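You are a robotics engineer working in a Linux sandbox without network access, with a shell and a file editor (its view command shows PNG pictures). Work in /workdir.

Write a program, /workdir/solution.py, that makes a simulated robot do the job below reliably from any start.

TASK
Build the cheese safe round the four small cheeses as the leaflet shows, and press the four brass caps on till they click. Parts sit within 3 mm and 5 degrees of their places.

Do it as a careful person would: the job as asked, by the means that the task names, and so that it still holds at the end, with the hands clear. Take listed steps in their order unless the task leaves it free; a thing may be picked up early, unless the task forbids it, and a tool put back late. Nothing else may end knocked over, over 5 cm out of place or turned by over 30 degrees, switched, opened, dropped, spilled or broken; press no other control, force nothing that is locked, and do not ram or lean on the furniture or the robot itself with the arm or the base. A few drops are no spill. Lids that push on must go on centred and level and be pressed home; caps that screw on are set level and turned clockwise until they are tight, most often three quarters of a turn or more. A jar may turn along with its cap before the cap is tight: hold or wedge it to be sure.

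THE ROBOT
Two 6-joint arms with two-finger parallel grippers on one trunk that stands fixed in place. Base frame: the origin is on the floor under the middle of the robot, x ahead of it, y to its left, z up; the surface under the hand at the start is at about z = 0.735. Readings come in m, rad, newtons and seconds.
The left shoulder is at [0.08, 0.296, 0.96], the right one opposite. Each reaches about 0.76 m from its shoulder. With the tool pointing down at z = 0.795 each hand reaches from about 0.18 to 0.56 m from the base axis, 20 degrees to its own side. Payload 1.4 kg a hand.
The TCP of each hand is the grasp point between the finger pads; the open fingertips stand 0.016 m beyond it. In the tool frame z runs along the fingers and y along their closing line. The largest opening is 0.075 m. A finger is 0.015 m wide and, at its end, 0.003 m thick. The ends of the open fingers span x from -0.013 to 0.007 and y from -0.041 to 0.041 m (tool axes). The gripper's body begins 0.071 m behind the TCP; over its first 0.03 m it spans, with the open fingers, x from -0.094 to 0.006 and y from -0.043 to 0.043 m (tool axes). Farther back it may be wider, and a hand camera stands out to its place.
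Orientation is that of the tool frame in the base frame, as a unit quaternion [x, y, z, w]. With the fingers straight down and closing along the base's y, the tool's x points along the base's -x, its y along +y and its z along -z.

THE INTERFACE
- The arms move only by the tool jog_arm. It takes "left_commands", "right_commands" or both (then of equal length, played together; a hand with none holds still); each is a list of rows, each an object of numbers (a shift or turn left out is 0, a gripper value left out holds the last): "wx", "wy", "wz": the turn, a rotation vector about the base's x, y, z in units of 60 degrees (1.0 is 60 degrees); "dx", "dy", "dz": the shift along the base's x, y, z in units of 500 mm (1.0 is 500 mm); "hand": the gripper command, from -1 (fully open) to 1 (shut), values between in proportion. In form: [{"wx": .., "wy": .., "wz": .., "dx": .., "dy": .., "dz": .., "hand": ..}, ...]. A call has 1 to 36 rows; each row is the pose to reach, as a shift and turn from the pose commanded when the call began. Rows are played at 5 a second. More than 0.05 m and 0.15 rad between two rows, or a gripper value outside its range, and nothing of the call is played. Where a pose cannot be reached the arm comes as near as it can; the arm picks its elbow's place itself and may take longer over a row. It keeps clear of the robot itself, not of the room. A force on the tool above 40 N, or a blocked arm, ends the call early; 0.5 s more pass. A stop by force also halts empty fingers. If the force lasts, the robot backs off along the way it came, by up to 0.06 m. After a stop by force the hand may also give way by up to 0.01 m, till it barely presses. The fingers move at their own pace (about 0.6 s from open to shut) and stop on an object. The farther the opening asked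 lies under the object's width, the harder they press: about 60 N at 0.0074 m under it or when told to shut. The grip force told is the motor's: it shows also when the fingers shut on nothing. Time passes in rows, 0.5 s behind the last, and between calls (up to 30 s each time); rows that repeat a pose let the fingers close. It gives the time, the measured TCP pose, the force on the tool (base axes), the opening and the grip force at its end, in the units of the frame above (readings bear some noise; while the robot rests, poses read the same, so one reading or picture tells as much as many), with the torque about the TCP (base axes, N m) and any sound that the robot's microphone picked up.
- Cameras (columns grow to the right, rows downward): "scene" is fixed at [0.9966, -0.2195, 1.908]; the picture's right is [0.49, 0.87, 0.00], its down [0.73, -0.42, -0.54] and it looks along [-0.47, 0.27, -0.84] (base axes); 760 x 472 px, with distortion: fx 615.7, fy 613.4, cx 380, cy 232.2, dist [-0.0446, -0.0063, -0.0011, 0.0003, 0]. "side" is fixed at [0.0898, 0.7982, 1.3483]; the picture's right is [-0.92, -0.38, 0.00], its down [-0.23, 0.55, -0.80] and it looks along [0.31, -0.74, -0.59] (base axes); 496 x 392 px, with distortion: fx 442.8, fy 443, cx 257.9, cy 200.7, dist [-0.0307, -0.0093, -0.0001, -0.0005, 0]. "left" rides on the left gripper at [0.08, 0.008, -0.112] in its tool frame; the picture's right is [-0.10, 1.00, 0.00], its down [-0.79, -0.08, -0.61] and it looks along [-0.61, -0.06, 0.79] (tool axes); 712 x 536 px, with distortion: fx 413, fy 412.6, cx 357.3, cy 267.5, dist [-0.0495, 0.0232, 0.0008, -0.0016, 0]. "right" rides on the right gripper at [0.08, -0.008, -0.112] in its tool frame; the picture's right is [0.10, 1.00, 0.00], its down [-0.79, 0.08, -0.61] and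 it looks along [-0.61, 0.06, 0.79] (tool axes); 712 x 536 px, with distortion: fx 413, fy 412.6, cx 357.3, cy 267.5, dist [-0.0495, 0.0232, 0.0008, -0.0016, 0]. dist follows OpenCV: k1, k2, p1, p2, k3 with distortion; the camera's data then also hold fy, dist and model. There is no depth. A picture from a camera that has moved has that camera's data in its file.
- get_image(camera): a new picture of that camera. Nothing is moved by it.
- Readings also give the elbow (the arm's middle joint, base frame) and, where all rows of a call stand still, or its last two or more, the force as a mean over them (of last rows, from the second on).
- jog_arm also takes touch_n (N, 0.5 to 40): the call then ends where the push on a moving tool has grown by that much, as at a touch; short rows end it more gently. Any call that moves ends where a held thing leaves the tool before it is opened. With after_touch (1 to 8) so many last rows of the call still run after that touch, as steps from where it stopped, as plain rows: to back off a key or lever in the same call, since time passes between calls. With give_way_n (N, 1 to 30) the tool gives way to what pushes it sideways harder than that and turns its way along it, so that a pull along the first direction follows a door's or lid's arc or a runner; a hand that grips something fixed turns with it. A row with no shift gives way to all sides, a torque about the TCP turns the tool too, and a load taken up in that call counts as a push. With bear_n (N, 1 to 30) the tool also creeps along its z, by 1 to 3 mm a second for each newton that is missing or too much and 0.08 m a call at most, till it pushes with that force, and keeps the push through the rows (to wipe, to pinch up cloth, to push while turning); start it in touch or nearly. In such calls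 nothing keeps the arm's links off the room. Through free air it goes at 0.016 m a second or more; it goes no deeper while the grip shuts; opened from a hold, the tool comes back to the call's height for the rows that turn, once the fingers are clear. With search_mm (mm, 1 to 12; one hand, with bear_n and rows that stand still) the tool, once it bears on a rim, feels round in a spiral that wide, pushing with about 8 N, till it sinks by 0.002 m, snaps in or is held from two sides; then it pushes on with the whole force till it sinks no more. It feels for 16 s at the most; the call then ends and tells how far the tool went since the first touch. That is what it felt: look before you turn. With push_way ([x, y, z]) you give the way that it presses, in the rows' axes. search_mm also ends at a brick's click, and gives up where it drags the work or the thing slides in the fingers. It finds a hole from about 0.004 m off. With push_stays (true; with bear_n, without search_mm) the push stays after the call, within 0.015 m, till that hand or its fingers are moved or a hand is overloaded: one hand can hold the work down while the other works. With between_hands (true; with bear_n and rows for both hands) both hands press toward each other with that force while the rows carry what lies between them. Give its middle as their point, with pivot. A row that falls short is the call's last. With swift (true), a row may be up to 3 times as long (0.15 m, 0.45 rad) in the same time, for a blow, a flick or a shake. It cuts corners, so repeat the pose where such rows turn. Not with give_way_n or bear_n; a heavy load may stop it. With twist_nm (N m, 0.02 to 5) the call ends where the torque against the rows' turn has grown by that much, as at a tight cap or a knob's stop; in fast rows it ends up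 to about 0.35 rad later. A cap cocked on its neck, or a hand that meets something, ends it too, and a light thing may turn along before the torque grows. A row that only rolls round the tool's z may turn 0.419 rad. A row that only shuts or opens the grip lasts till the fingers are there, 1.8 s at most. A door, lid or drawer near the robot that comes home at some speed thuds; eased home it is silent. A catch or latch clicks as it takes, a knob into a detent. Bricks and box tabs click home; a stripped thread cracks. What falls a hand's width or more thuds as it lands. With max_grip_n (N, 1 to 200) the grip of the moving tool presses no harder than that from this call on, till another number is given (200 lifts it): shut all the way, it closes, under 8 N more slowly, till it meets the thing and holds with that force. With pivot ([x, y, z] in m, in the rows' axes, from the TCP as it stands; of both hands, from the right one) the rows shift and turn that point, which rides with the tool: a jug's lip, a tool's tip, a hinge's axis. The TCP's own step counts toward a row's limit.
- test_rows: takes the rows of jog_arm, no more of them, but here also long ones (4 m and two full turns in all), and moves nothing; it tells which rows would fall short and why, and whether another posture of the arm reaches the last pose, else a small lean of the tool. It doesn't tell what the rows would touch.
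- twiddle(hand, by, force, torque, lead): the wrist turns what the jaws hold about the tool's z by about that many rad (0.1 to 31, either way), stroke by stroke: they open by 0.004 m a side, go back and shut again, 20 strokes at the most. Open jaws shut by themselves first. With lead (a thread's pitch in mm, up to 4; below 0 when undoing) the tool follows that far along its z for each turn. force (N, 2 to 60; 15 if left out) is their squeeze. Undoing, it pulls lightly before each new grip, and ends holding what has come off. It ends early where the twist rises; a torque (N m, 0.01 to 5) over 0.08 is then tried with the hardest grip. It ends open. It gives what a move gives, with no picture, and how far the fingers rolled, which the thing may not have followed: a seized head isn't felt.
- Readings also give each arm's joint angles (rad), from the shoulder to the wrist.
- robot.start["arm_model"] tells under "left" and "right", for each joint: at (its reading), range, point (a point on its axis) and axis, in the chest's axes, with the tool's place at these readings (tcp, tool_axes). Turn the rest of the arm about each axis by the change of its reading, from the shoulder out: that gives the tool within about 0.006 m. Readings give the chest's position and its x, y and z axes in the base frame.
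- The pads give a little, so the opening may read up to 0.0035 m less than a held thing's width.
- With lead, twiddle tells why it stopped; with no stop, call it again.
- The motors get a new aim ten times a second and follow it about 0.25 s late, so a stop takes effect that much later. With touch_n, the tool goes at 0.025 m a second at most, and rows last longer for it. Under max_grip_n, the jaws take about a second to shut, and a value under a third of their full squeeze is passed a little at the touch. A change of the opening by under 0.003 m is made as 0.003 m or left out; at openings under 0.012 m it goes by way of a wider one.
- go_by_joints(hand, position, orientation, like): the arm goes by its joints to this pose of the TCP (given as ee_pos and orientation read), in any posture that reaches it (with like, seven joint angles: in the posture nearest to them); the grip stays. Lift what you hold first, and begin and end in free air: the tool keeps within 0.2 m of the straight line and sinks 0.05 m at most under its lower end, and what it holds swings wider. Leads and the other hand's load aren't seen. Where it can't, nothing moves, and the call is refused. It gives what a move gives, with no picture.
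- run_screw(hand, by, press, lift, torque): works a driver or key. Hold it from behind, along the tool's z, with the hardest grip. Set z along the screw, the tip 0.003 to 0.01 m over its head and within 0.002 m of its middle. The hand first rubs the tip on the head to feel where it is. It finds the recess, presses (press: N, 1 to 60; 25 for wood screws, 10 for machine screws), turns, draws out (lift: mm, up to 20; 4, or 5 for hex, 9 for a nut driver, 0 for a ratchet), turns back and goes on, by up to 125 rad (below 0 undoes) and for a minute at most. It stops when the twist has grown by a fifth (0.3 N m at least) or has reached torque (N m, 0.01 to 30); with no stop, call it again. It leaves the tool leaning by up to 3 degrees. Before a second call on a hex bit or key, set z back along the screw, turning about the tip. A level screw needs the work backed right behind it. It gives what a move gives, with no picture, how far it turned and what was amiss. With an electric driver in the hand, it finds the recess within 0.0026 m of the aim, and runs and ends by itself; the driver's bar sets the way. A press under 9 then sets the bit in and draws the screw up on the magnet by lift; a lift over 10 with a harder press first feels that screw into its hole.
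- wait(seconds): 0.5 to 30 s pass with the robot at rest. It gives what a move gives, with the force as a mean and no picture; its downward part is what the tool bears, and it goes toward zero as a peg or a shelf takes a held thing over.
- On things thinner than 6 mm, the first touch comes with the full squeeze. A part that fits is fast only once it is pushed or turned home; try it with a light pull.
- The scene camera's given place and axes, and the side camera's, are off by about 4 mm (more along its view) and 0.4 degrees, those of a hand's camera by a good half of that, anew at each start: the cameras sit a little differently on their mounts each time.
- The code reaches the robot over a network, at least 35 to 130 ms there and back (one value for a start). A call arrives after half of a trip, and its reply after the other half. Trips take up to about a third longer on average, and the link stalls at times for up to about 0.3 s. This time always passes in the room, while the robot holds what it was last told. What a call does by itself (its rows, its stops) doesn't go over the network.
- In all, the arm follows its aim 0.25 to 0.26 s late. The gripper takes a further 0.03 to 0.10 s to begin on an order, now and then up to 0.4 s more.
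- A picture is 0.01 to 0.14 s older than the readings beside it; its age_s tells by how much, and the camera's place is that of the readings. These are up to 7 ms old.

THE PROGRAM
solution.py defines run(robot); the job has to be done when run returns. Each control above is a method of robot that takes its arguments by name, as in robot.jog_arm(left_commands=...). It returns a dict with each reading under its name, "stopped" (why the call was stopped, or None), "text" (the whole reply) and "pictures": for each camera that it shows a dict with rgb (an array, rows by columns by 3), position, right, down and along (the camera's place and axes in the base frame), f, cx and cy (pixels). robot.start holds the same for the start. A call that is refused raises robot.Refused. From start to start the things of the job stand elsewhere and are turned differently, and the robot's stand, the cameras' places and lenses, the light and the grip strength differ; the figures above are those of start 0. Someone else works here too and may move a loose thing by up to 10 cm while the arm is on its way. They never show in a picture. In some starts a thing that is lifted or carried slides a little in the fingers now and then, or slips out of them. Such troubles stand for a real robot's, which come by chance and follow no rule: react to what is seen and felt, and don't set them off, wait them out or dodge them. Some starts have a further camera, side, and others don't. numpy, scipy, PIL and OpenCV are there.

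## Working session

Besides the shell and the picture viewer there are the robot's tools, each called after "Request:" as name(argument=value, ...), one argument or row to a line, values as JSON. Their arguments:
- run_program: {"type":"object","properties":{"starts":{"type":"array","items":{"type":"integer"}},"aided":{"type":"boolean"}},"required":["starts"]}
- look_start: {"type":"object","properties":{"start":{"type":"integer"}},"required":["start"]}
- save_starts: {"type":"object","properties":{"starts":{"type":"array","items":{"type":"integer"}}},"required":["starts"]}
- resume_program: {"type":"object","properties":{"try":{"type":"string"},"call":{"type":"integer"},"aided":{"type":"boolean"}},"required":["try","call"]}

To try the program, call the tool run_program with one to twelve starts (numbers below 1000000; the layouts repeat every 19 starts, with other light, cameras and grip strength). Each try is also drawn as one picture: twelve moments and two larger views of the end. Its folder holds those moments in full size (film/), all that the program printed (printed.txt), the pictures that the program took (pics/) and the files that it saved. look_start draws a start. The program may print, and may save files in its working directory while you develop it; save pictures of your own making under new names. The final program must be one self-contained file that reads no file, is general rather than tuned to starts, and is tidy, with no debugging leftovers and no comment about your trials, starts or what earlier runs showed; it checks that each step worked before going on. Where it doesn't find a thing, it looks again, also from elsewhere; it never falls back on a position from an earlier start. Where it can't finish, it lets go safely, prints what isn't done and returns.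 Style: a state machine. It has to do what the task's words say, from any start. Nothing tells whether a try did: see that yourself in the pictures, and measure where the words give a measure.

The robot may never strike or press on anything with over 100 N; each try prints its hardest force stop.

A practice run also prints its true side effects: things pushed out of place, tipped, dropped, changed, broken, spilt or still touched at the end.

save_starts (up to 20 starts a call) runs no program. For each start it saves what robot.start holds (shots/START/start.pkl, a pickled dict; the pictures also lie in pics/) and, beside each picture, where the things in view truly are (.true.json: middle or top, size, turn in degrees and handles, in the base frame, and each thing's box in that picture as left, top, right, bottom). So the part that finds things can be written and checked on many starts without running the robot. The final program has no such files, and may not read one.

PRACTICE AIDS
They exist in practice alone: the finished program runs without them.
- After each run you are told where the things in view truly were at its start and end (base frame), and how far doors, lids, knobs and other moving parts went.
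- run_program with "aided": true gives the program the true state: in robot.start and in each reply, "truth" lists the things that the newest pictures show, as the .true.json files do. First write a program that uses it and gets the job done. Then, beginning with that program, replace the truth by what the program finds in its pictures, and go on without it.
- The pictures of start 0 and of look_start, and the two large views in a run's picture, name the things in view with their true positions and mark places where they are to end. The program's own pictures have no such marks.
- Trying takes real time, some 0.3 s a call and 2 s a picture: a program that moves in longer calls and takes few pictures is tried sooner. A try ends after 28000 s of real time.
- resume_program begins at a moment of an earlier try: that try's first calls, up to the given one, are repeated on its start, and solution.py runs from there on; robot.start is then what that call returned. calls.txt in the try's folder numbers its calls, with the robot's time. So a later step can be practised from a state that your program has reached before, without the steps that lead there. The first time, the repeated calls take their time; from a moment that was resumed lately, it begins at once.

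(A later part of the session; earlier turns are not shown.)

```bash
cd /workdir; cat src/50_belief* src/60_arm*
```

```text
# ---------------------------------------------------------------- where things are, and how surely

class Belief:
    """One Kalman filter over the arms' errors, the cameras' errors and the poses of all things."""

    def __init__(self):
        self.cov, self.nodes = np.zeros((0, 0)), []

    def add(self, node, cov):
        node.block = slice(len(self.cov), len(self.cov) + len(cov))
        self.cov = np.pad(self.cov, (0, len(cov)))
        self.cov[node.block, node.block] = cov
        self.nodes.append(node)

    def relative(self, origin, node):
        """A node's pose in the axes of another (None for the room's), and how that varies with the state."""
        T, J = node.locate()
        if origin is None:
            return T, J
        A, K = origin.locate()
        T = inv(A) @ T
        return T, J - adjoint(inv(T)) @ K

    def doubt(self, origin, node):
        J = self.relative(origin, node)[1]
        return J @ self.cov @ J.T

    def learn(self, origin, node, information, evidence):
        """Takes in a measurement of a node's pose, given as a change from what relative() tells."""
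        T, J = self.relative(origin, node)
        shared = self.cov @ J.T
        prior = J @ shared
        mix = np.linalg.inv(np.eye(6) + information @ prior)
        wanted = T @ step_pose(prior @ mix @ evidence)
        self.correct(shared @ mix @ evidence)
        rest = pose_step(inv(self.relative(origin, node)[0]) @ wanted)
        self.correct(shared @ mix @ information @ rest)
        self.cov -= shared @ mix @ information @ shared.T
        self.cov = (self.cov + self.cov.T) / 2

    def correct(self, change):
        for node in self.nodes:
            node.correct(change[node.block])

    def rewrite(self, block, J, noise):
        """Replaces some states by J times the old state, plus noise."""
        rows = J @ self.cov
        own = rows @ J.T + noise
        self.cov[block], self.cov[:, block] = rows, rows.T
        self.cov[block, block] = own


class Frame:
    """A pose that rides on a parent, or stands in the room."""

    def __init__(self, belief, T, cov, parent=None):
        self.belief, self.local, self.parent = belief, T, parent
        belief.add(self, cov)

    @property
    def T(self):
        return self.local if self.parent is None else self.parent.T @ self.local

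    def locate(self):
        T, J = (np.eye(4), np.zeros((6, len(self.belief.cov)))) if self.parent is None else self.parent.locate()
        J = adjoint(inv(self.local)) @ J
        J[:, self.block] += np.eye(6)
        return T @ self.local, J

    def correct(self, change):
        self.local = self.local @ step_pose(change)

    def loosen(self, cov):
        self.belief.cov[self.block, self.block] += cov

    def reset(self, T, cov, parent=None):
        self.local, self.parent = T, parent
        self.belief.rewrite(self.block, np.zeros((6, len(self.belief.cov))), cov)

    def hand_to(self, parent):
        """From now on it rides on another parent."""
        self.local, J = self.belief.relative(parent, self)
        self.parent = parent
        self.belief.rewrite(self.block, J, 0)


# ---------------------------------------------------------------- an arm's chain
# Joints: swing, shoulder, elbow, wrist pitch, wrist yaw and roll, all zero with the arm straight up.

UPPER_ARM, FOREARM, WRIST, BEND = 0.264, 0.25225, 0.074, 0.2402
WRIST_TO_TCP = shift(0.044, 0, 0.16635)
JOINT_AXES = (2, 1, 1, 1, 0, 2)
LOWEST = np.array([-2.5, -1.5359, 0.0349, -1.5359, -1.5359, -2.0595])
HIGHEST = np.array([2.5, 2.0595, 3.0543, 1.5359, 1.5359, 2.0595])
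WEIGHTS = ((1, 0.13, 1.2), (2, 0.12, 1.0), (3, 0.04, 0.45), (4, 0.03, 0.4), (5, 0.08, 0.6))   # link, reach, kg


class Chain:
    """An arm's links: as its motors report them, and as they truly lie, which is learnt from pictures."""

    LINKS, SAG, PLAY, SLOP = slice(0, 36), slice(36, 40), 40, slice(41, 47)
    SLOP_SIZE = np.array([0.1, 0.07, 0.08, 0.12, 0.1, 0.1]) * DEG

    def __init__(self, belief, side, q):
        self.belief, self.q, self.slack = belief, q, 0.0
        self.root = np.array([0.06, 0.3 if side == "left" else -0.3, 0.96])
        self.drawn = [shift(*self.root), shift(0.02, 0, 0), pose(ry(-BEND), (0, 0, UPPER_ARM)),
                      pose(ry(BEND), (0, 0, FOREARM)), shift(0, 0, WRIST), np.eye(4)]
        self.errors = np.zeros(47)
        self.errors[self.SAG], self.errors[self.PLAY] = np.array([0.03, 0.03, 0.4, 0.4]) * DEG, 0.15 * DEG
        links = np.repeat([(7 * MM, 0.7 * DEG)] + [(0.7 * MM, 0.08 * DEG)] * 5, 3, 1)
        links[np.arange(6), 3 + np.array(JOINT_AXES)] = np.array([1.5, 1.5, 1.5, 2.5, 2.5, 3]) * DEG
        belief.add(self, np.diag(np.r_[links.ravel(), np.array([0.06, 0.08, 0.25, 0.3, 0.05]) * DEG, self.SLOP_SIZE] ** 2))
        self.correct(0)

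    def correct(self, change):
        self.errors += change
        self.built = [D @ step_pose(e) for D, e in zip(self.drawn, self.errors[self.LINKS].reshape(6, 6))]

    @staticmethod
    def unfold(links, q):
        frames = [np.eye(4)]
        for j, link in enumerate(links):
            frames.append(frames[-1] @ link @ pose(turn_about(JOINT_AXES[j], q[..., j])))
        return frames[1:] + [frames[-1] @ WRIST_TO_TCP]

    def reported(self, q):
        """The tool's pose as the robot reads and takes it."""
        return self.unfold(self.drawn, q)[-1]

    def strain(self, q):
        """The torques that the arm's weight puts on shoulder, elbow and wrist."""
        F = self.unfold(self.drawn, q)
        moments = [(k, kg * 9.81, F[k][..., :3, 3] + reach * F[k][..., :3, 2]) for k, reach, kg in WEIGHTS]
        return np.stack([sum(w * (np.cross(UP, p - F[j][..., :3, 3]) * F[j][..., :3, JOINT_AXES[j]]).sum(-1)
                             for k, w, p in moments if k >= j) for j in range(1, 5)], -1)

    def frames(self, q):
        """Where the links and, last, the tool truly lie at these joint readings."""
        true = q + self.errors[self.SLOP]
        true[..., 0] += self.slack * self.errors[self.PLAY]
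        true[..., 1:5] += self.errors[self.SAG] * self.strain(q)
        return self.unfold(self.built, true)

    @property
    def T(self):
        return self.frames(self.q)[-1]

    def locate(self):
        F = self.frames(self.q)
        back, own = inv(F[-1]), np.zeros((6, len(self.errors)))
        for j in range(6):
            own[:, 6 * j:6 * j + 6] = adjoint(back @ (F[j - 1] if j else np.eye(4)) @ self.built[j])
        joints = own[:, np.arange(6) * 6 + 3 + JOINT_AXES]
        own[:, self.SAG], own[:, self.PLAY], own[:, self.SLOP] = joints[:, 1:5] * self.strain(self.q), joints[:, 0] * self.slack, joints
        J = np.zeros((6, len(self.belief.cov)))
        J[:, self.block] = own
        return F[-1], J

    def advance(self, q, asked=None):
        """The joints now read q, after being asked along some postures. What was learnt about their slop fades.
        The swing joint has play: the arm trails its motor, from -1 to 1 times that play."""
        asked = q[None] if asked is None else asked
        way = np.maximum(np.abs(asked - self.q).max(0) - 0.3 * DEG, np.abs(q - self.q))
        keep = np.exp(-(way + 0.3 * way.max()) / (np.array([1, 12, 12, 12, 12, 5]) * DEG))
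        block = slice(self.block.start + self.SLOP.start, self.block.stop)
        J = np.zeros((6, len(self.belief.cov)))
        J[:, block] = np.diag(keep)
        self.belief.rewrite(block, J, np.diag(self.SLOP_SIZE ** 2 * (1 - keep ** 2)))
        self.errors[self.SLOP] *= keep
        friction, swing = min(abs(asked[-1, 0] - q[0]), 0.4 * DEG), self.q[0]
        for aim, lag in [(a, friction + 0.02 * DEG) for a in asked[:, 0]] + [(q[0], 0.08 * DEG)]:
            step = np.clip(swing, aim - lag, aim + lag) - swing
            swing, self.slack = swing + step, np.clip(self.slack - step / max(self.errors[self.PLAY], 0.05 * DEG), -1, 1)
        self.q = q

    def joints_for_reported(self, T):
        """Joint readings for reported tool poses; out of reach, those of the stretched arm."""
        W = (T @ inv(WRIST_TO_TCP))[..., :3, 3] - self.root
        swing = heading(W)
        M = rz(-swing) @ T[..., :3, :3]
        yaw, pitch = -np.arcsin(np.clip(M[..., 1, 2], -1, 1)), np.arctan2(M[..., 0, 2], M[..., 2, 2]) % (2 * np.pi)
        N = rx(-yaw) @ ry(-pitch) @ M
        out, up = np.hypot(W[..., 0], W[..., 1]) - 0.02 - WRIST * np.sin(pitch), W[..., 2] - WRIST * np.cos(pitch)
        fold = np.arccos(np.clip((out ** 2 + up ** 2 - UPPER_ARM ** 2 - FOREARM ** 2) / (2 * UPPER_ARM * FOREARM), -1, 1))
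        shoulder = np.arctan2(out, up) - np.arctan2(FOREARM * np.sin(fold), UPPER_ARM + FOREARM * np.cos(fold))
        return np.stack([swing, shoulder, fold + BEND, pitch - shoulder - fold - BEND, yaw, heading(N[..., 0])], -1)

    def joints_for(self, T, rounds=4):
        """Joint readings that truly bring the tool to T, and how many rad are to spare (below 0: out of reach)."""
        ideal = self.joints_for_reported(T)
        q = ideal.copy()
        for _ in range(rounds):
            q = q + wrap(ideal - self.joints_for_reported(self.frames(q)[-1]))
        spare = np.minimum(q - LOWEST, HIGHEST - q).min(-1)
        straight = np.minimum(q[..., 2], ideal[..., 2]) - BEND - 0.15
        return q, np.minimum(np.minimum(spare, straight), 1.35 - np.abs(q[..., 4]))


# ---------------------------------------------------------------- moving an arm

class Trouble(Exception):
    """A step did not go as it should."""


class NoWay(Trouble):
    """A move could not be planned; nothing has moved."""


DOWN = np.diag([-1.0, 1.0, -1.0])
STIFFNESS = np.array([80.0, 80, 80, 10, 10, 10])        # N m per rad
SHAKE = np.array([0.6, 1.2, -1.2, 1, 1, 1]) * DEG


def tool_pose(p, head=0.0, tilt=0.0):
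    """The tool at p, its back towards the heading head, and its fingers tilted that way from straight down."""
    return pose(rz(head) @ ry(-tilt) @ DOWN, p)


class Arm(Chain):
    def __init__(self, cell, side):
        self.cell, self.side, self.held = cell, side, None
        self.claims = []            # postures that the other arm has to leave free
        self.signs = np.array([1, 1, 1, 1, 1, 1]) if side == "right" else np.array([-1, 1, 1, 1, -1, -1])
        super().__init__(cell.belief, side, self.joint_reading(cell.robot.start))
        self.read(cell.robot.start)
        self.aim, self.aim_known = self.reported(self.q), False
        self.trim = np.array([0, -0.08, -0.14, 0.11, 0, 0]) * DEG

    def joint_reading(self, reply):
        return (np.array(reply[self.side + "_joint angles"])[[0, 1, 3, 4, 5, 6]] - [0, 0, 0, 0, np.pi / 2, 0]) * self.signs

    def read(self, reply, asked=None):
        """Takes in a reply; joint angles and tool pose are noisy each in its way, so both are used."""
        q = self.joint_reading(reply)
        F = self.unfold(self.drawn, q)
        told = pose(Rotation.from_quat(reply[self.side + "_orientation"]).as_matrix(), reply[self.side + "_ee_pos"])
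        J = np.array([adjoint(inv(F[-1]) @ F[j])[:, 3 + JOINT_AXES[j]] for j in range(6)]).T
        noise = spread(0.15, 0.045) / (0.04 * DEG) ** 2
        self.advance(q + J.T @ np.linalg.solve(J @ J.T + noise, pose_step(inv(F[-1]) @ told)), asked)
        self.opening, self.squeeze = reply[self.side + "_opening"], reply[self.side + "_grasp_force"]
        self.force = np.array(reply.get(self.side + "_mean force") or reply[self.side + "_wrist_force"])

    def play(self, aims, opening=None, **options):
        """Sends reported tool poses as rows and lets the arm come to rest. Returns why it was stopped, if it was."""
        aims = aims + aims[-1:] * 2
        for first in range(0, len(aims), 36):
            part = aims[first:first + 36]
            steps = [np.r_[(T[:3, 3] - self.aim[:3, 3]) / 0.5, rotvec(T[:3, :3] @ self.aim[:3, :3].T) / (60 * DEG)] for T in part]
            rows = [dict(zip(("dx", "dy", "dz", "wx", "wy", "wz"), map(float, s))) for s in steps]
            for row in rows if opening is not None else ():
                row["hand"] = float(np.clip(1 - 2 * opening / WIDEST, -1, 1))
            reply = self.cell.robot.jog_arm(**{self.side + "_commands": rows}, **options)
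            stopped = reply["stopped"] or next((key for key in reply if "out of reach" in key), None)
            self.reply, self.aim = reply, part[-1]
            self.read(reply, None if stopped else self.joints_for_reported(np.array(part)))
            if stopped or "bear_n" in options or "give_way_n" in options:
                self.aim, self.aim_known = self.reported(self.q), False
            if stopped:
                return stopped
        return None

    def set_aim(self):
        """In free air: makes the commanded pose a known one again."""
        T = self.reported(self.q)
        self.read(self.cell.robot.go_by_joints(hand=self.side, position=T[:3, 3].tolist(),
                                               orientation=Rotation.from_matrix(T[:3, :3]).as_quat().tolist()))
        self.aim, self.aim_known = T, True

    def grip(self, opening, force=200):
        self.play([self.aim], opening, max_grip_n=force)

    # -- room to move

    def balls(self, F, opening, held=True):
        """Hand, arm and load as balls, for link frames F."""
        parts = [placed(F[-1], hand_balls(round(opening / MM))), self.limb_balls(F)]
        if held and self.held:
            parts.append(placed(F[-1] @ self.held.local, self.held.shape.balls))
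        return np.concatenate(parts, -2)

    @staticmethod
    def limb_balls(F):
        spots = [(1, 0.13, 0.05), (1, 0.2, 0.05), (2, 0, 0.058), (2, 0.06, 0.046), (2, 0.12, 0.044), (2, 0.18, 0.044),
                 (3, 0, 0.046), (3, 0.04, 0.044), (4, 0, 0.044)]
        return np.concatenate([placed(F[k], np.array([[0, 0, z, r]])) for k, z, r in spots], -2)

    def bulk(self, F):
        """A few large balls round the arm, to keep the two arms apart."""
        hand = np.array([(0, 0, -5, 30), (-25, 0, -40, 45), (-44, 30, -70, 52), (-44, -30, -70, 52), (-44, 0, -130, 42),
                         (30, 0, -118, 25), (80, 0, -114, 28)]) * MM
        parts = [placed(F[-1], hand), self.limb_balls(F)]
        if self.held:
            parts.append(placed(F[-1] @ self.held.local, self.held.shape.balls[::9] + (0, 0, 0, 0.01)))
        return np.concatenate(parts, -2)

    def room(self, q, opening=None, held=True, ignore=(), far=0.04):
        """The least gap to everything else, for each row of joint readings."""
        F = self.frames(q)
        balls = self.balls(F, self.opening if opening is None else opening, held)
        gap = clearance(balls, self.cell.obstacles(ignore), far)
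        gap = np.minimum(gap, (balls[..., 2] - balls[..., 3] - self.cell.floor(balls)).min(1))
        if self.other not in ignore:
            mine = self.bulk(F)
            others = self.other.bulk(self.other.frames(np.array([self.other.q, *self.other.claims]))).reshape(-1, 4)
            apart_by = np.linalg.norm(mine[:, :, None, :3] - others[:, :3], axis=-1) - mine[..., 3:] - others[:, 3]
            gap = np.minimum(gap, apart_by.min((1, 2)))
        return np.minimum(gap, self.room_to_self(F))

    def room_to_self(self, F):
        """Keeps the hand off the trunk, the shelf and its own upper arm."""
        P, radius = np.split(placed(F[-1], hand_balls(75)[-34:]), [3], -1)
        shelf = np.maximum(P[..., 0] - 0.165, P[..., 2] - 0.92)
        shoulder = np.linalg.norm(P - self.root, axis=-1) - 0.1
        return (np.minimum(np.minimum(shelf, shoulder), P[..., 0] - 0.125) - radius[..., 0]).min(1)

    # -- paths

    def stride(self, a, b):
        """About how far the hand goes between two postures."""
        return (np.abs(a - b) * [0.5, 0.5, 0.4, 0.25, 0.2, 0.12]).sum(-1)

    def ways_out(self, q, margin):
        """From a tight spot: straight ways up or back along the fingers, each as far as needed to gain room."""
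        T, gap, ways = self.frames(q)[-1], self.room(q[None])[0], [[q]]
        for direction in (UP, unit(UP - T[:3, 2]), -T[:3, 2]) if gap < margin else ():
            line, spare = self.joints_for(pose(T[:3, :3], T[:3, 3] + np.arange(1, 15)[:, None] * 0.012 * direction), 2)
            gaps = self.room(line)
            good = np.cumprod((spare > 0.02) & (gaps > gap - 0.003)) > 0
            if good.any():
                ways.append([q, *line[:np.argmax(np.minimum(gaps[good], margin + 0.004)) + 1]])
        return ways

    def path_to(self, goal, margin=0.022):
        """A path, as legs of postures, that keeps the margin or nearly as much as its ends have."""
        exits = [self.ways_out(q, margin) for q in (self.q, goal)]
        mouths = np.array([way[-1] for ways in exits for way in ways])
        spots, gaps = self.frames(mouths)[-1][:, :3, 3], self.room(mouths)

        def free(q):
            away = np.linalg.norm(self.frames(q)[-1][:, None, :3, 3] - spots, axis=-1)
            return self.room(q) > np.minimum((gaps - 0.002 + 0.25 * np.maximum(away - 0.01, 0)).min(1), margin)

        def joined(a, b):
            line = np.linspace(a, b, int(self.stride(a, b) / 0.015) + 3)[1:-1]
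            return free(line[len(line) // 8::max(1, len(line) // 4)]).all() and free(line).all()

        def legs(out, corners, back):
            return [leg for leg in (out[1:], *([q] for q in corners), [back[-1]], back[-2::-1]) if leg]

        for out, back in itertools.product(*exits):
            if joined(out[-1], back[-1]):
                return legs(out, [], back)
        trees = [[(way, [way[-1]]) for way in ways] for ways in exits]
        for width in (0.15, 0.25, 0.35, 0.5, 0.5, 0.7):
            share = self.cell.rng.uniform(-0.1, 1.1, (150, 1))
            via = self.q + share * (goal - self.q) + self.cell.rng.normal(size=(150, 6)) * width * [0.6, 1, 1, 1, 0.6, 0.6]
            via = np.clip(via, LOWEST + (0.1, 0.1, 0.42, 0.1, 0.25, 0.1), HIGHEST - (0.1, 0.1, 0.1, 0.1, 0.25, 0.1))
            via = via[free(via)]
            for q in via[np.argsort(self.stride(via, self.q) + self.stride(via, goal))][:20]:
                links = []
                for tree, ways in zip(trees, exits):
                    near = tree[:len(ways)] + sorted(tree[len(ways):], key=lambda node: self.stride(node[1][-1], q))[:2]
                    links.append(next((node for node in near if joined(node[1][-1], q)), None))
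                    if links[-1]:
                        tree.append((links[-1][0], links[-1][1] + [q]))
                if all(links):
                    (out, ahead), (back, behind) = links
                    return legs(out, ahead[1:] + [q] + behind[:0:-1], back)
        raise NoWay("no free path")

    def rest(self):
        """Gets out of the other arm's way and out of the cameras' sight."""
        s = 1 if self.side == "left" else -1
        goal = self.joints_for(tool_pose((0.29, 0.46 * s, 1.06), 0.6 * s, 0.2))[0]
        if self.stride(self.q, goal) > 0.03:
            self.travel(goal, False)

    def travel(self, goal, first=True):
        """Goes round everything to a posture; if it comes first, the other arm makes way."""
        if not self.aim_known and self.room(self.q[None])[0] > 0.012:
            self.set_aim()
        way = np.linspace(self.q, goal, 12)
        if first and (self.room(way) < np.minimum(self.room(way, ignore=[self.other]), 0.035)).any() and not self.other.held:
            self.other.rest()
        start, aims = self.joints_for_reported(self.aim), []
        for leg in self.path_to(goal):
            for corner in leg:
                T = self.reported(np.linspace(start, corner, 12))
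                steps = np.array([apart(A, B) for A, B in zip(T, T[1:])]).max(0) * 11
                rows = int(1.35 * max(steps[0] / 0.044, steps[1] / 0.135, np.abs(corner - start).max() / 0.17)) + 1 + (len(leg) == 1)
                t = np.linspace(0, 1, rows + 1)[1:, None]
                aims += list(self.reported(start + (corner - start) * (0.3 * t + 0.7 * t * t * (3 - 2 * t))))
                start = corner
            aims += aims[-1:]
        stopped = self.play(aims)
        if stopped:
            raise Trouble("stopped on the way: " + stopped)

    # -- fine moves

    def steer(self, *corners, step=0.015, **options):
        """Commands one posture after the other, in rows of at most this step."""
        start, aims = self.joints_for_reported(self.aim), []
        for corner in corners:
            way, turn = apart(self.reported(start), self.reported(corner))
            rows = int(max(way / step, turn / (6 * step))) + 1
            aims += list(self.reported(np.linspace(start, corner, rows + 1)[1:]))
            start = corner
        return self.play(aims, **options)

    def line(self, T, step=0.015):
        """Takes the tool straight to a true pose."""
        start = self.frames(self.joints_for_reported(self.aim))[-1]
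        way, turn = apart(start, T)
        rows = int(max(way / step, turn / (5 * step))) + 1
        q, spare = self.joints_for(np.array([between(start, T, (k + 1) / rows) for k in range(rows)]))
        stopped = self.steer(*q, step=0.022) if spare.min() > -0.08 else "out of reach"
        if stopped:
            raise Trouble("stopped on the way: " + stopped)

    def levers(self, q, point):
        """How a point that rides with the tool (given in the room) moves with each joint."""
        F = self.frames(q)
        return np.array([np.cross(F[j][:3, JOINT_AXES[j]], point - F[j][:3, 3]) for j in range(6)]).T

    def pushing(self, q, point, force):
        """The command under which the soft joints, held at q, push with this force at a point."""
        return q + self.levers(q, point).T @ force / STIFFNESS

    def go(self, T):
        q, spare = self.joints_for(T)
        if spare < 0:
            raise NoWay("out of reach")
        self.travel(q)

    def settle(self, T, point, within, tries=4, shake=1.0):
        """Brings the tool to T, judged sideways at a point in its axes. A fading shake frees the joints of friction."""
        goal = self.joints_for(T)[0]
        for _ in range(tries):
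            self.steer(*[goal + self.trim + a * shake * SHAKE for a in (0.6, -0.5, 0.4, -0.3, 0.2, 0)], step=0.03)
            self.trim = np.clip(self.trim + 0.3 * (goal - self.q), -0.4 * DEG, 0.4 * DEG)
            miss = apply(self.T, point) - apply(T, point)
            if np.linalg.norm(miss[:2]) < within:
                break
        return miss

    def nodded(self, q, point, drop):
        """The posture in which the shoulder alone has taken a point of the tool's axes lower by drop.
        The other joints stay stuck in their friction, so this move keeps to its line."""
        lever = self.levers(q, apply(self.frames(q)[-1], point))[2, 1]
        return q + np.eye(6)[1] * -drop / lever
```

```bash
cd /workdir; cat src/70_cell*
```

```text
# ---------------------------------------------------------------- the table as the robot knows it

KIT = {"base": 1, "roof": 1, "holder": 1, "panel": 4, "stand": 1, "post": 4, "leaflet": 1, "rack": 1, "cheese": 4, "cap": 4}
TURNS = {SHAPES["rack"]: (range(0, 180, 30), 8), SHAPES["cap"]: (range(0, 360, 45), 16), SHAPES["cheese"]: ((0,), 0.1),
         SHAPES["leaflet"]: ((-4, 0, 4), 3)}
LANDMARKS = {"base": 3.0, "roof": 2.0, "panel": 1.0, "rack": 0.8, "post": 0.5}      # how surely each is fitted
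PATCHES = spots(np.arange(0.23, 0.84, 0.05), np.arange(-0.5, 0.51, 0.05), TABLE + 0.01)
CHART = np.stack(np.meshgrid(np.arange(120) * 0.01, np.arange(200) * 0.01 - 1, indexing="ij"), -1)


class Thing(Frame):
    def __init__(self, belief, kind):
        super().__init__(belief, np.eye(4), spread(1, 1))
        self.kind, self.shape = kind, SHAPES[kind]
        self.known = self.sure = self.home = False          # found, seen from near by, in its place
        self.handy = False                                  # will be within reach when its turn comes

    @property
    def middle(self):
        return apply(self.T, self.shape.middle)

    def play(self, size):
        """The covariance of a slip by about this many mm: in the fingers if it is held, else where it stands."""
        if isinstance(self.parent, Arm):
            A, cov = adjoint(inv(self.local)), spread(np.array([1, 0.2, 1]) * size, np.array([0.4, 1.5, 0.4]) * size)
        else:
            A = adjoint(inv(self.T) @ pose(None, self.middle))
            cov = spread(np.array([1, 1, 0.3]) * size, np.array([0.3, 0.3, 1.5]) * size)
        return A @ cov @ A.T


class Cell:
    """The robot, its cameras and the things before it."""

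    def __init__(self, robot):
        self.robot, self.belief, self.rng = robot, Belief(), np.random.default_rng(0)
        self.arms = {side: Arm(self, side) for side in SIDES}
        self.left, self.right = self.arms.values()
        self.left.other, self.right.other = self.right, self.left
        self.cameras, self.lenses = {}, {}
        self.things = [Thing(self.belief, kind) for kind, count in KIT.items() for _ in range(count)]
        for name, data in robot.start["pictures"].items():
            self.lenses[name] = Picture(name, data)
            if name in SIDES:
                self.cameras[name] = Frame(self.belief, MOUNTS[name], spread(np.array([1.3, 1.3, 3]), 0.22), self.arms[name])
            else:
                self.cameras[name] = Frame(self.belief, self.lenses[name].given, spread(np.array([4, 4, 8]), 0.4))
        self.imagined, self.decoys, self.unseen = [], [], np.ones(len(PATCHES), bool)
        self.chart()

    def known(self, *kinds):
        return [t for t in self.things if t.known and (not kinds or t.kind in kinds)]

    def obstacles(self, ignore=()):
        gone = {place.kind for place in self.imagined}
        there = [t for t in self.known() if t not in ignore and t.kind not in gone and not isinstance(t.parent, Arm)]
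        return [(t.T, t.shape) for t in there] + [(place.seats()[0], SHAPES[place.kind]) for place in self.imagined]

    @contextlib.contextmanager
    def when_filled(self, places):
        """Plans made meanwhile reckon with the safe as it will stand."""
        self.imagined = places
        try:
            yield
        finally:
            self.imagined = []

    def chart(self):
        """Sets how low the arms may go. They keep high until the tall things are known, and always away from the kit."""
        sure = [t for t in self.known() if t.sure]
        self.ground = np.full(CHART.shape[:2], 0.16)
        if {"holder", "stand"} <= {t.kind for t in sure}:
            away = np.min([np.linalg.norm(CHART - t.middle[:2], axis=-1) - t.shape.radius for t in sure], 0)
            self.ground = np.clip(away - 0.1, 0, 0.16)
        if "leaflet" not in {t.kind for t in sure}:
            self.ground = self.ground + 3 * np.maximum(CHART[..., 0] - 0.6, 0)

    def floor(self, P):
        i, j = (np.clip((P[..., k] - CHART[0, 0, k]) / 0.01, 0, CHART.shape[k] - 1).astype(int) for k in (0, 1))
        return TABLE + self.ground[i, j]

    def snap(self, camera):
        return Picture(camera, self.robot.get_image(camera=camera)["pictures"][camera])

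    def blockers(self, but=None, postures=None):
        """All that may hide a thing from a camera: (pose, shape) pairs."""
        found = [(t.T, t.shape) for t in self.known() if t is not but]
        for arm in self.arms.values():
            F = arm.frames((postures or {}).get(arm, arm.q))
            found += [(F[-1], hand_shape(round(arm.opening / MM)))] + [(F[k], shape) for k, shape in LIMBS]
        return found

    def sight(self, picture, camera_pose, shape, blockers):
        """A function that tells which edges of a shape the picture shows, at a pose in the camera's axes."""
        others = [(inv(T) @ camera_pose, other) for T, other in blockers]

        def visible(T):
            E = shape.seen_from(inv(T)[:3, 3])
            P = apply(T, E[:, AT])
            shown = picture.shows(P)
            return E[shown][~hidden(others, P[shown])]
        return visible

    def see_fingers(self, picture):
        """Learns from the fingers' outline how a hand's camera sits on it."""
        arm, camera = self.arms[picture.camera], self.cameras[picture.camera]
        edges = hand_shape(round(arm.opening / MM, 1)).edges
        fit = Fit(picture, lambda T: edges, inv(camera.local), self.belief.doubt(camera, arm), self.rng)
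        if fit.share > 0.6:
            self.belief.learn(camera, arm, fit.information * 0.5, fit.evidence * 0.5)
        return fit

    def match(self, picture, thing, more=0):
        camera = self.cameras[picture.camera]
        visible = self.sight(picture, camera.T, thing.shape, self.blockers(thing))
        return Fit(picture, visible, self.belief.relative(camera, thing)[0], self.belief.doubt(camera, thing) + more,
                   self.rng, thing.shape.rough)

    def in_view(self, picture, thing):
        """The share of a thing's edges that the picture should show."""
        camera = self.cameras[picture.camera]
        T = self.belief.relative(camera, thing)[0]
        if not picture.shows(apply(T, thing.shape.balls[::7, :3])).any():
            return 0.0
        shown = self.sight(picture, camera.T, thing.shape, self.blockers(thing))(T)
        return len(shown) / max(1, len(thing.shape.seen_from(inv(T)[:3, 3]))) * (len(shown) >= 14)

    def look(self, camera, *wanted):
        return self.study(self.snap(camera), *wanted)

    def study(self, picture, *wanted):
        """Learns from a few landmarks and the wanted things in a picture. Tells for each in sight whether it was found."""
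        eye = self.cameras[picture.camera]
        shares = {t: self.in_view(picture, t) for t in self.known(*LANDMARKS) + [t for t in wanted if t.known]}
        worth = {t: share * LANDMARKS.get(t.kind, 0.2) / max(0.2, np.linalg.norm(t.T[:3, 3] - eye.T[:3, 3]))
                 for t, share in shares.items() if share > (0.15 if t in wanted else 0.25)}
        order = sorted(worth, key=worth.get, reverse=True)
        seen = {t: self.see(picture, t) for k, t in enumerate(order) if k < 4 or t in wanted}
        for thing in [t for t in seen if not seen[t] and t in wanted]:
            seen[thing] = any(self.see(picture, thing, thing.play(size)) for size in (0, 2, 6))
        return seen

    def see(self, picture, thing, more=0):
        """Fits one thing, which may have moved by the covariance more, and learns from it."""
        fit = self.match(picture, thing, more)
        if fit.share < (0.65 if np.any(more) else 0.55) or fit.surprise > 30:
            return False
        thing.loosen(more)
        self.belief.learn(self.cameras[picture.camera], thing, fit.information, fit.evidence)
        return True

    def unexplained(self, picture):
        """The pixels that no known thing accounts for."""
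        back, mask = inv(self.cameras[picture.camera].T), np.zeros(picture.rgb.shape[:2], np.uint8)
        for T, shape in self.blockers():
            for solid in shape.solids:
                P = apply(back @ T, solid.corners)
                if P[:, 2].min() > 0.02 and np.abs(picture.project(P)).max() < 1e4:
                    cv2.fillConvexPoly(mask, cv2.convexHull(picture.project(P).astype(np.int32)), 1)
        return cv2.dilate(mask, np.ones((3, 3))) == 0

    def best_pose(self, picture, clue, seed, blockers, sideways=None):
        """Fits a shape near a seed, in all the turns that colours don't tell apart. Gives the fit and its merit."""
        eye, shape = self.cameras[picture.camera].T, clue.shape
        turns, yaw = TURNS.get(shape, ((0,), 5))
        visible, middle, best = self.sight(picture, eye, shape, blockers), apply(seed, shape.middle), (0.0, None)
        for turn in turns if shape is not SHAPES["cap"] or lean(seed) > 1 else (0,):
            T = pose(rz(turn * DEG), middle) @ moved(seed, -middle)
            fit = Fit(picture, visible, inv(eye) @ T, clue.doubt(T, sideways or 0.8 * clue.step / MM, yaw), self.rng, shape.rough)
            if fit.count > 0.4 * len(shape.seen_from(inv(fit.T)[:3, 3])):
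                best = max(best, (fit.share - 0.1 * fit.misfit, eye @ fit.T), key=lambda pair: pair[0])
        return best

    def near(self, picture, thing):
        return np.linalg.norm(thing.middle - self.cameras[picture.camera].T[:3, 3]) < 0.4 + 1.2 * thing.shape.radius

    def seek(self, picture, kind):
        """Looks all over a picture for the missing things of a kind, and takes in those that it finds."""
        missing = [t for t in self.things if t.kind == kind and not t.known]
        if not missing or kind not in CLUES:
            return
        eye, unexplained, blockers, found = self.cameras[picture.camera].T, self.unexplained(picture), self.blockers(), []
        for clue in CLUES[kind]:
            for score, seed in clue.seeds(picture, eye, unexplained, TABLE_TOP)[:len(missing) + 3]:
                merit, T = self.best_pose(picture, clue, seed, blockers)
                if merit > 0.55:
                    found.append((merit + 0.5 * score, T, clue))
        for merit, T, clue in sorted(found, key=lambda entry: -entry[0]):
            middle = apply(T, clue.shape.middle)
            core = apply(T, clue.shape.middle + 0.7 * (clue.shape.balls[:, :3] - clue.shape.middle))
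            decoy = any(k == kind and picture.camera not in trusted and np.linalg.norm(middle - spot) < 0.02
                        for k, spot, trusted in self.decoys)
            if missing and not decoy and clearance(np.c_[core, 0 * core[:, 0]][None], self.obstacles())[0] > 0:
                self.take_in(picture, missing.pop(0), clue, T)
                note("  found", kind, middle, round(merit, 2))

    def take_in(self, picture, thing, clue, T):
        """Enters a thing that has been found."""
        eye = self.cameras[picture.camera]
        thing.reset(T, clue.doubt(T, 15, 12))
        fit = Fit(picture, self.sight(picture, eye.T, clue.shape, self.blockers()), inv(eye.T) @ T, clue.doubt(T, 2, 2), self.rng,
                  clue.shape.rough)
        if fit.count:
            self.belief.learn(eye, thing, fit.information, fit.evidence)
        thing.shape, thing.known, thing.sure = clue.shape, True, False
        if self.near(picture, thing) and fit.share > 0.7 and self.in_view(picture, thing) > 0.6:
            self.confirm(thing)

    def confirm(self, thing):
        """A thing has been seen from near by. The parts that stand in it now count one by one."""
        thing.shape, thing.sure = SHAPES[thing.kind], True
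        kind, poses = ROWS.get(thing.kind, (None, ()))
        for part, local in zip((t for t in self.things if t.kind == kind), poses):
            part.reset(local, spread(np.array([0.7, 0.7, 0.4]), 0.6), thing)
            part.known = part.sure = True

    def lose(self, thing):
        thing.known = thing.sure = thing.handy = False
        self.unseen[:] = True

    def scan(self, picture):
        """Takes stock in a picture: checks what was only seen from afar, and seeks what is missing."""
        eye = self.cameras[picture.camera]
        guessed = [t for t in self.known() if not t.sure and self.near(picture, t) and self.in_view(picture, t) > 0.6]
        seen = self.study(picture, *(t for t in guessed if t.kind not in ("rack", "cheese", "cap")))
        if np.trace(self.belief.doubt(None, eye)[3:, 3:]) > (1.5 * DEG) ** 2 and self.known("base"):
            return
        for thing in guessed:
            if seen.get(thing) and thing.kind != "rack":
                self.confirm(thing)
            else:
                thing.known = False
                self.decoys.append((thing.kind, thing.middle, SIDES))
                note("  again", thing.kind, thing.middle)
        for kind in KIT:
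            self.seek(picture, kind)
        if picture.camera in SIDES:
            self.unseen &= ~self.in_sight(self.arms[picture.camera], self.arms[picture.camera].q, PATCHES)
        self.chart()

    def in_sight(self, arm, q, P, but=None):
        """Which points a hand's camera sees well from a posture."""
        eye = arm.frames(q)[-1] @ self.cameras[arm.side].local
        P = apply(inv(eye), P)
        good = self.lenses[arm.side].shows(P, 25) & (np.linalg.norm(P, axis=1) < 0.4 + (1.2 * but.shape.radius if but else 0.1))
        good[good] = ~hidden([(inv(T) @ eye, shape) for T, shape in self.blockers(but, {arm: q})], P[good])
        return good

    def glance(self, spot, thing=None, arms=None):
        """Brings an empty hand to where its camera sees a spot, or a thing there, and most of what else is in doubt."""
        guessed = [t for t in self.known() if not t.sure]
        others = np.vstack([PATCHES[self.unseen], *(t.middle + UP * t.shape.radius for t in guessed)])
        worth = np.r_[np.full(self.unseen.sum(), 0.01), np.full(len(guessed), 0.15)]
        own = apply(thing.T, thing.shape.balls[::1 + len(thing.shape.balls) // 40, :3]) if thing else spot[None]
        marks = [t for t in self.known("base", "roof") if t is not thing]
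        views = []
        for arm in arms or [arm for arm in self.arms.values() if not arm.held]:
            for q in self.vantages(arm, spot, (0.3, 0.36) if thing is None or thing.shape.radius < 0.1 else (0.36, 0.46))[:40]:
                merit = 4 * self.in_sight(arm, q, own, thing).mean() + self.in_sight(arm, q, others) @ worth - arm.stride(arm.q, q)
                merit += 0.5 * max((self.in_sight(arm, q, t.T[:3, 3] + 0.08 * np.c_[CORNERS, (0.3,) * 4], t).mean() for t in marks), default=0)
                views.append((merit, arm, q))
        for _, arm, q in sorted(views, key=lambda view: -view[0])[:4]:
            try:
                arm.travel(q)
            except NoWay:
                continue
            return self.scan(self.snap(arm.side))

    def vantages(self, arm, spot, ranges=(0.2, 0.25, 0.32, 0.42)):
        """Free postures from which a hand's camera sees a spot just past the fingertips; the nearer ones first."""
        way, slope, far, roll = (a.ravel() for a in np.meshgrid(np.arange(0, 360, 20) * DEG, np.arange(15, 80, 15) * DEG,
                                                                ranges, np.arange(-80, 81, 40) * DEG))
        R = rz(way) @ ry(slope) @ np.array([[0, 0, 1.0], [1, 0, 0], [0, 1, 0]]) @ rz(roll)
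        eyes = spot - R[:, :, 2] * far[:, None]
        q, spare = arm.joints_for(pose(R @ rx(-15 * DEG), eyes) @ inv(self.cameras[arm.side].local), 1)
        order = [k for k in np.argsort(far + self.rng.uniform(0, 0.15, len(far))) if spare[k] > 0.12][:260]
        return q[order][arm.room(q[order], WIDEST) > 0.03] if order else q[:0]

    def information(self, arm, q, thing, origin):
        """What a hand's camera would tell of a thing from a posture, in the axes of a pose."""
        eye, lens = arm.frames(q)[-1] @ self.cameras[arm.side].local, self.lenses[arm.side]
        T = inv(eye) @ thing.T
        edges = self.sight(lens, eye, thing.shape, self.blockers(thing, {arm: q}))(T)
        if len(edges) < 14:
            return np.zeros((6, 6))
        slope = Outline(lens, edges, T).slope @ adjoint(inv(thing.T) @ origin)
        return slope.T @ slope / (0.5 + len(edges) / 100)

    def watch(self, arm, thing, beside, spot):
        """Brings an empty hand to where its camera best tells how a thing lies to the things beside it, at a spot."""
        origin = pose(None, spot)
        A = adjoint(inv(origin) @ thing.T)
        prior = np.linalg.inv(A @ self.belief.doubt(beside[0] if beside else None, thing) @ A.T + spread(1.5, 1.5))
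        scale = np.array([1, 1, 0.3, 0.03, 0.03, 0.06]) ** 2

        def doubt_after(q):
            own = self.information(arm, q, thing, origin)
            rest = sum(self.information(arm, q, t, origin) for t in beside) + np.linalg.inv(spread(3, 0.7))
            after = np.linalg.inv(prior + own @ np.linalg.solve(own + rest, rest))
            return np.sqrt(np.diag(after) @ scale) + 0.1 * MM * arm.stride(arm.q, q)

        stay = [arm.q] if arm.room(arm.q[None])[0] > 0.025 else []
        for q in sorted(stay + list(self.vantages(arm, spot)[:36]), key=doubt_after)[:3]:
            try:
                if arm.stride(arm.q, q) > 0:
                    arm.travel(q, False)
                return True
            except NoWay:
                continue
        return False
```

```bash
cd /workdir; cat src/75_plan*
```

```text
# ---------------------------------------------------------------- the places in the safe

def about_z(count):
    return pose(rz(np.arange(count) * 2 * np.pi / count))


class Place:
    """Where one part belongs: a pose on a thing that is there before it."""

    fall = 0.016            # a fall this deep counts as much as a tight grip

    def __init__(self, kind, carrier, at, turn=0.0, guides=()):
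        self.kind, self.carrier, self.guides, self.thing = kind, carrier, guides, None
        self.local = pose(rz(turn), np.array(at) * MM)
        self.turns = about_z({"panel": 2, "cheese": 24, "cap": 24}.get(kind, 4))
        self.entry = {"rack": RECESS, "cheese": 3, "post": SHOULDER, "panel": POST_TOP - SHOULDER, "roof": 23, "cap": 13}[kind] * MM
        self.shorts = np.array({"panel": (0, 8, 16, 24, 32), "cap": (0, 5)}.get(kind, (0,))) * MM

    def beside(self):
        """The things that tell where it is."""
        return [place.thing for place in (*self.guides, self.carrier)]

    def seats(self):
        """The poses in which the part is right. It first meets the safe by entry above them, and may be let go by shorts above."""
        T = self.carrier.thing.T if self.carrier.thing else self.carrier.seats()[0]
        top = (0, 0, POST_TOP * MM, 1)
        leans = [inv(T) @ place.thing.T @ top - place.local @ top for place in self.guides if place.thing]
        return T @ (shift(*np.mean(leans, 0)[:2], 0) if leans else np.eye(4)) @ self.local @ self.turns


class Station:
    """Free spots on the table, where a part is put down to be taken anew."""

    entry, shorts, fall = 0.0, np.array([1, 4, 7]) * MM, 0.003

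    def __init__(self, poses):
        self.poses = poses

    def seats(self):
        return self.poses


def yard(things):
    """Spots on the bare table: under and between things that lie on it."""
    feet = np.vstack([apply(t.T, (t.shape.high - 0.015) * np.c_[CORNERS, np.zeros(4)]) for t in things])
    sides, grid = ConvexHull(feet[:, :2]).equations, spots(np.arange(0.24, 0.7, 0.02), np.arange(-0.5, 0.5, 0.02), TABLE)
    return grid[(grid[:, :2] @ sides[:, :2].T + sides[:, 2]).max(1) < 0]


def places(base):
    """All places, step by step as the leaflet has them."""
    ground = Place("rack", None, (0, 0, 0))
    ground.thing = base
    rack = Place("rack", ground, (0, 0, BASE_TOP - RECESS))
    cheeses = [Place("cheese", rack, (*RING * c, DECK)) for c in CORNERS]
    posts = [Place("post", ground, (*SOCKET * c, BASE_TOP - SHOULDER)) for c in CORNERS]
    panels = [Place("panel", ground, (*SOCKET * (CORNERS[k - 1] + CORNERS[k]) / 2, BASE_TOP), (k + 1) * np.pi / 2,
                    (posts[k - 1], posts[k])) for k in range(4)]
    eaves = BASE_TOP - SHOULDER + POST_TOP
    roof = Place("roof", ground, (0, 0, eaves), guides=posts)
    caps = [Place("cap", ground, (*SOCKET * c, eaves + 10), guides=[post]) for c, post in zip(CORNERS, posts)]
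    return [[rack], cheeses, posts, panels, [roof], caps]


# ---------------------------------------------------------------- choosing a hand and a grip
# A grip is the tool's pose in the axes of a part. Its hold is that pose once the jaws have squared the part.

LYING_CAP = pose(ry(np.pi / 2), (0, 0, 0.009))
HOVER = 0.028


class Handling:
    """How one kind of part is gripped; lengths come in mm."""

    def __init__(self, width, force, spare, lift, choices):
        self.width, self.force = width * MM, force
        self.wide, self.ajar = (width + 2 * spare) * MM, (width + 9) * MM       # the opening before and after the hold
        self.lift = lift * MM                                                   # straight up from where it stood
        self.grips, self.holds, self.costs = map(np.array, zip(*choices))


def upright_grips(turns, spots, tilts):
    for turn, (x, z, cost), tilt in itertools.product(about_z(turns), spots, tilts):
        grip = turn @ tool_pose((x * MM, 0, z * MM), 0, tilt * DEG)
        yield grip, grip, cost + (tilt / 45) ** 2


def lying_cap_grips(yaws, banks):
    """Across the cap or end to end, with the fingertips just off the table. The jaws may be askew to it, and banked."""
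    tips = hand_balls(34)[hand_balls(34)[:, 2] > 0]
    for yaw, bank, tilt in itertools.product(yaws, banks, range(-40, 66, 5)):
        square = 90 * round(yaw / 90)
        T = pose(rx(bank * DEG) @ ry(-tilt * DEG) @ DOWN, (0, 0, 0.009)) @ shift(0, 0, -0.009)
        low = placed(T, tips)
        T = moved(T, UP * max(0, 0.002 - (low[:, 2] - low[:, 3]).min()))
        held = T @ shift(0, apply(inv(T), (0, 0, 0.009))[1], 0)
        frames = [inv(LYING_CAP) @ pose(rz(a * DEG), (0.012 if square % 180 else 0.009, 0, 0)) for a in (yaw, square)]
        if bank == 0 or square % 180 == 0:
            yield frames[0] @ T, frames[1] @ held, (tilt / 60) ** 2 + (bank / 18) ** 2 + abs(yaw - square) / 20 + square % 180 / 90


HANDLING = {
    "rack": Handling(14, 60, 10, 35, upright_grips(24, [(0, 38, 0), (0, 43, 0.4)], range(-20, 66, 7))),
    "cheese": Handling(40.5, 2, 8, 35, upright_grips(24, [(0, 24, 0)], range(-30, 55, 7))),
    "post": Handling(22, 60, 9, 40, upright_grips(4, [(0, 105, 0), (0, 90, 0), (0, 72, 0.1), (0, 55, 0.4)], range(-20, 81, 10))),
    "panel": Handling(12, 60, 10, 35, upright_grips(2, [(x, 107, abs(x) / 30) for x in range(-40, 41, 20)], range(-30, 81, 10))),
    "roof": Handling(26, 60, 10, 35, upright_grips(24, [(0, 41, 0)], range(-20, 51, 10))),
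    "cap": Handling(18, 60, 8, 35, upright_grips(24, [(0, 19, 0)], range(-20, 51, 10))),
    "lying cap": Handling(18, 60, 8, 35, lying_cap_grips((0, 180), (-12, 0, 12))),
    "far cap": Handling(18, 60, 9, 35, lying_cap_grips([a + b for a in range(0, 360, 90) for b in (-20, 0, 20)], range(-36, 37, 12))),
}


def handling(kind, T, roughly=False):
    """How to grip a part that lies at T; roughly, if it only has to get to another spot on the table."""
    if kind == "cap" and lean(T) > 1:
        return HANDLING["far cap" if roughly else "lying cap"]
    return HANDLING[kind]


def awkwardness(arm, T, opening, ignore=(), need=1.5 * MM):
    """For tool poses: nought if easy, more near the joints' limits and near things, infinite if impossible."""
    q, spare = arm.joints_for(T, 2)
    cost, ok = np.full(len(T), np.inf), spare > 0.05
    if ok.any():
        gap = arm.room(q[ok], opening, False, (arm.other, *ignore), 0.025)
        tight = (np.clip(0.01 - gap, 0, 1) / 0.007) ** 2 + (0.025 - gap) * 15
        cost[ok] = np.where(gap > need, tight, np.inf) + (np.clip(0.35 - spare[ok], 0, 1) / 0.2) ** 2 + 0.1 * q[ok, 4] ** 2
    return cost


def along(arm, T, heights, opening, ignore=(), cost=0.0):
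    """The mean awkwardness at these heights above tool poses, added to a cost."""
    flat, cost = T.reshape(-1, 4, 4), (np.zeros(T.shape[:-2]) + cost).ravel()
    for height in heights:
        ok = np.isfinite(cost)
        if ok.any():
            cost[ok] += awkwardness(arm, moved(flat[ok], UP * height), opening, ignore) / len(heights)
    return cost.reshape(T.shape[:-2])


def cost_to_take(arm, thing, how, T, ks=slice(None)):
    """For a part at each of the poses T, the cost of taking it with each grip."""
    return along(arm, T[..., None, :, :] @ how.grips[ks], (0, how.lift + 0.015), how.wide, [thing], how.costs[ks])


def cost_to_put(arm, thing, how, place, ks, bias=0.0):
    """For each grip: the cost of the easiest seat, which one that is, and how far above it the hand lets go."""
    seats = place.seats()
    T, tilt = seats[:, None] @ how.holds[ks], lean(seats[0] @ how.holds[ks] @ pose(DOWN))
    above = along(arm, T, (place.entry + HOVER, max(place.entry, place.shorts[-1])), how.ajar, [thing], bias + 0.3 * tilt ** 2)
    cost = np.vstack([along(arm, T, [short], how.ajar, [thing], above) + short / place.fall for short in place.shorts])
    best = cost.argmin(0)
    return cost.min(0), best % len(seats), place.shorts[best // len(seats)]


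def easiest(cost, count):
    return np.argsort(cost)[:min(count, np.isfinite(cost).sum())]


class Move:
    """The easiest way to take one of some things to a place."""

    def __init__(self, cell, things, place, bias=0.0):
        self.cost, self.place = np.inf, place
        for thing, arm in itertools.product(things, cell.arms.values()):
            how = handling(thing.kind, thing.T, isinstance(place, Station))
            take = cost_to_take(arm, thing, how, thing.T)
            ks = easiest(take, 100)
            if len(ks):
                put, turns, shorts = cost_to_put(arm, thing, how, place, ks, bias)
                k = np.argmin(take[ks] + put)
                if take[ks[k]] + put[k] < self.cost:
                    self.cost, self.thing, self.arm, self.how = take[ks[k]] + put[k], thing, arm, how
                    self.grip, self.hold, self.turn, self.short = how.grips[ks[k]], how.holds[ks[k]], turns[k], shorts[k]


def can_take(cell, thing):
    how = handling(thing.kind, thing.T, True)
    return min(cost_to_take(arm, thing, how, thing.T).min() for arm in cell.arms.values()) < 6


def detour(cell, thing, goals, before, yard):
    """The move to a free spot in the yard from which a thing gets best to a goal, once the places before are filled."""
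    rest, yaws = (LYING_CAP, 18) if thing.kind == "cap" and lean(thing.T) > 1 else (np.eye(4), 1)
    middle = apply(rest, thing.shape.middle) * (1, 1, 0)
    room = clearance(np.c_[yard + UP * 0.005, 0 * yard[:, 0]][:, None], cell.obstacles([thing]), 0.2)
    free = yard[room > thing.shape.radius + 0.017]
    if not len(free):
        return Move(cell, [], None)
    free = free[cell.rng.permutation(len(free))[:40]]
    poses = (pose(None, free)[:, None] @ about_z(yaws) @ moved(rest, -middle)).reshape(-1, 4, 4)
    how, onward = handling(thing.kind, rest), np.full(len(poses), np.inf)
    with cell.when_filled(before):
        for arm in cell.arms.values():
            put = np.min([cost_to_put(arm, thing, how, goal, slice(None))[0] for goal in goals], 0)
            ks = easiest(put + how.costs, 14)
            if len(ks):
                onward = np.minimum(onward, (cost_to_take(arm, thing, how, poses, ks) + put[ks]).min(1))
    best = easiest(onward, 60)
    return Move(cell, [thing] if len(best) else [], Station(poses[best]), onward[best, None])
```

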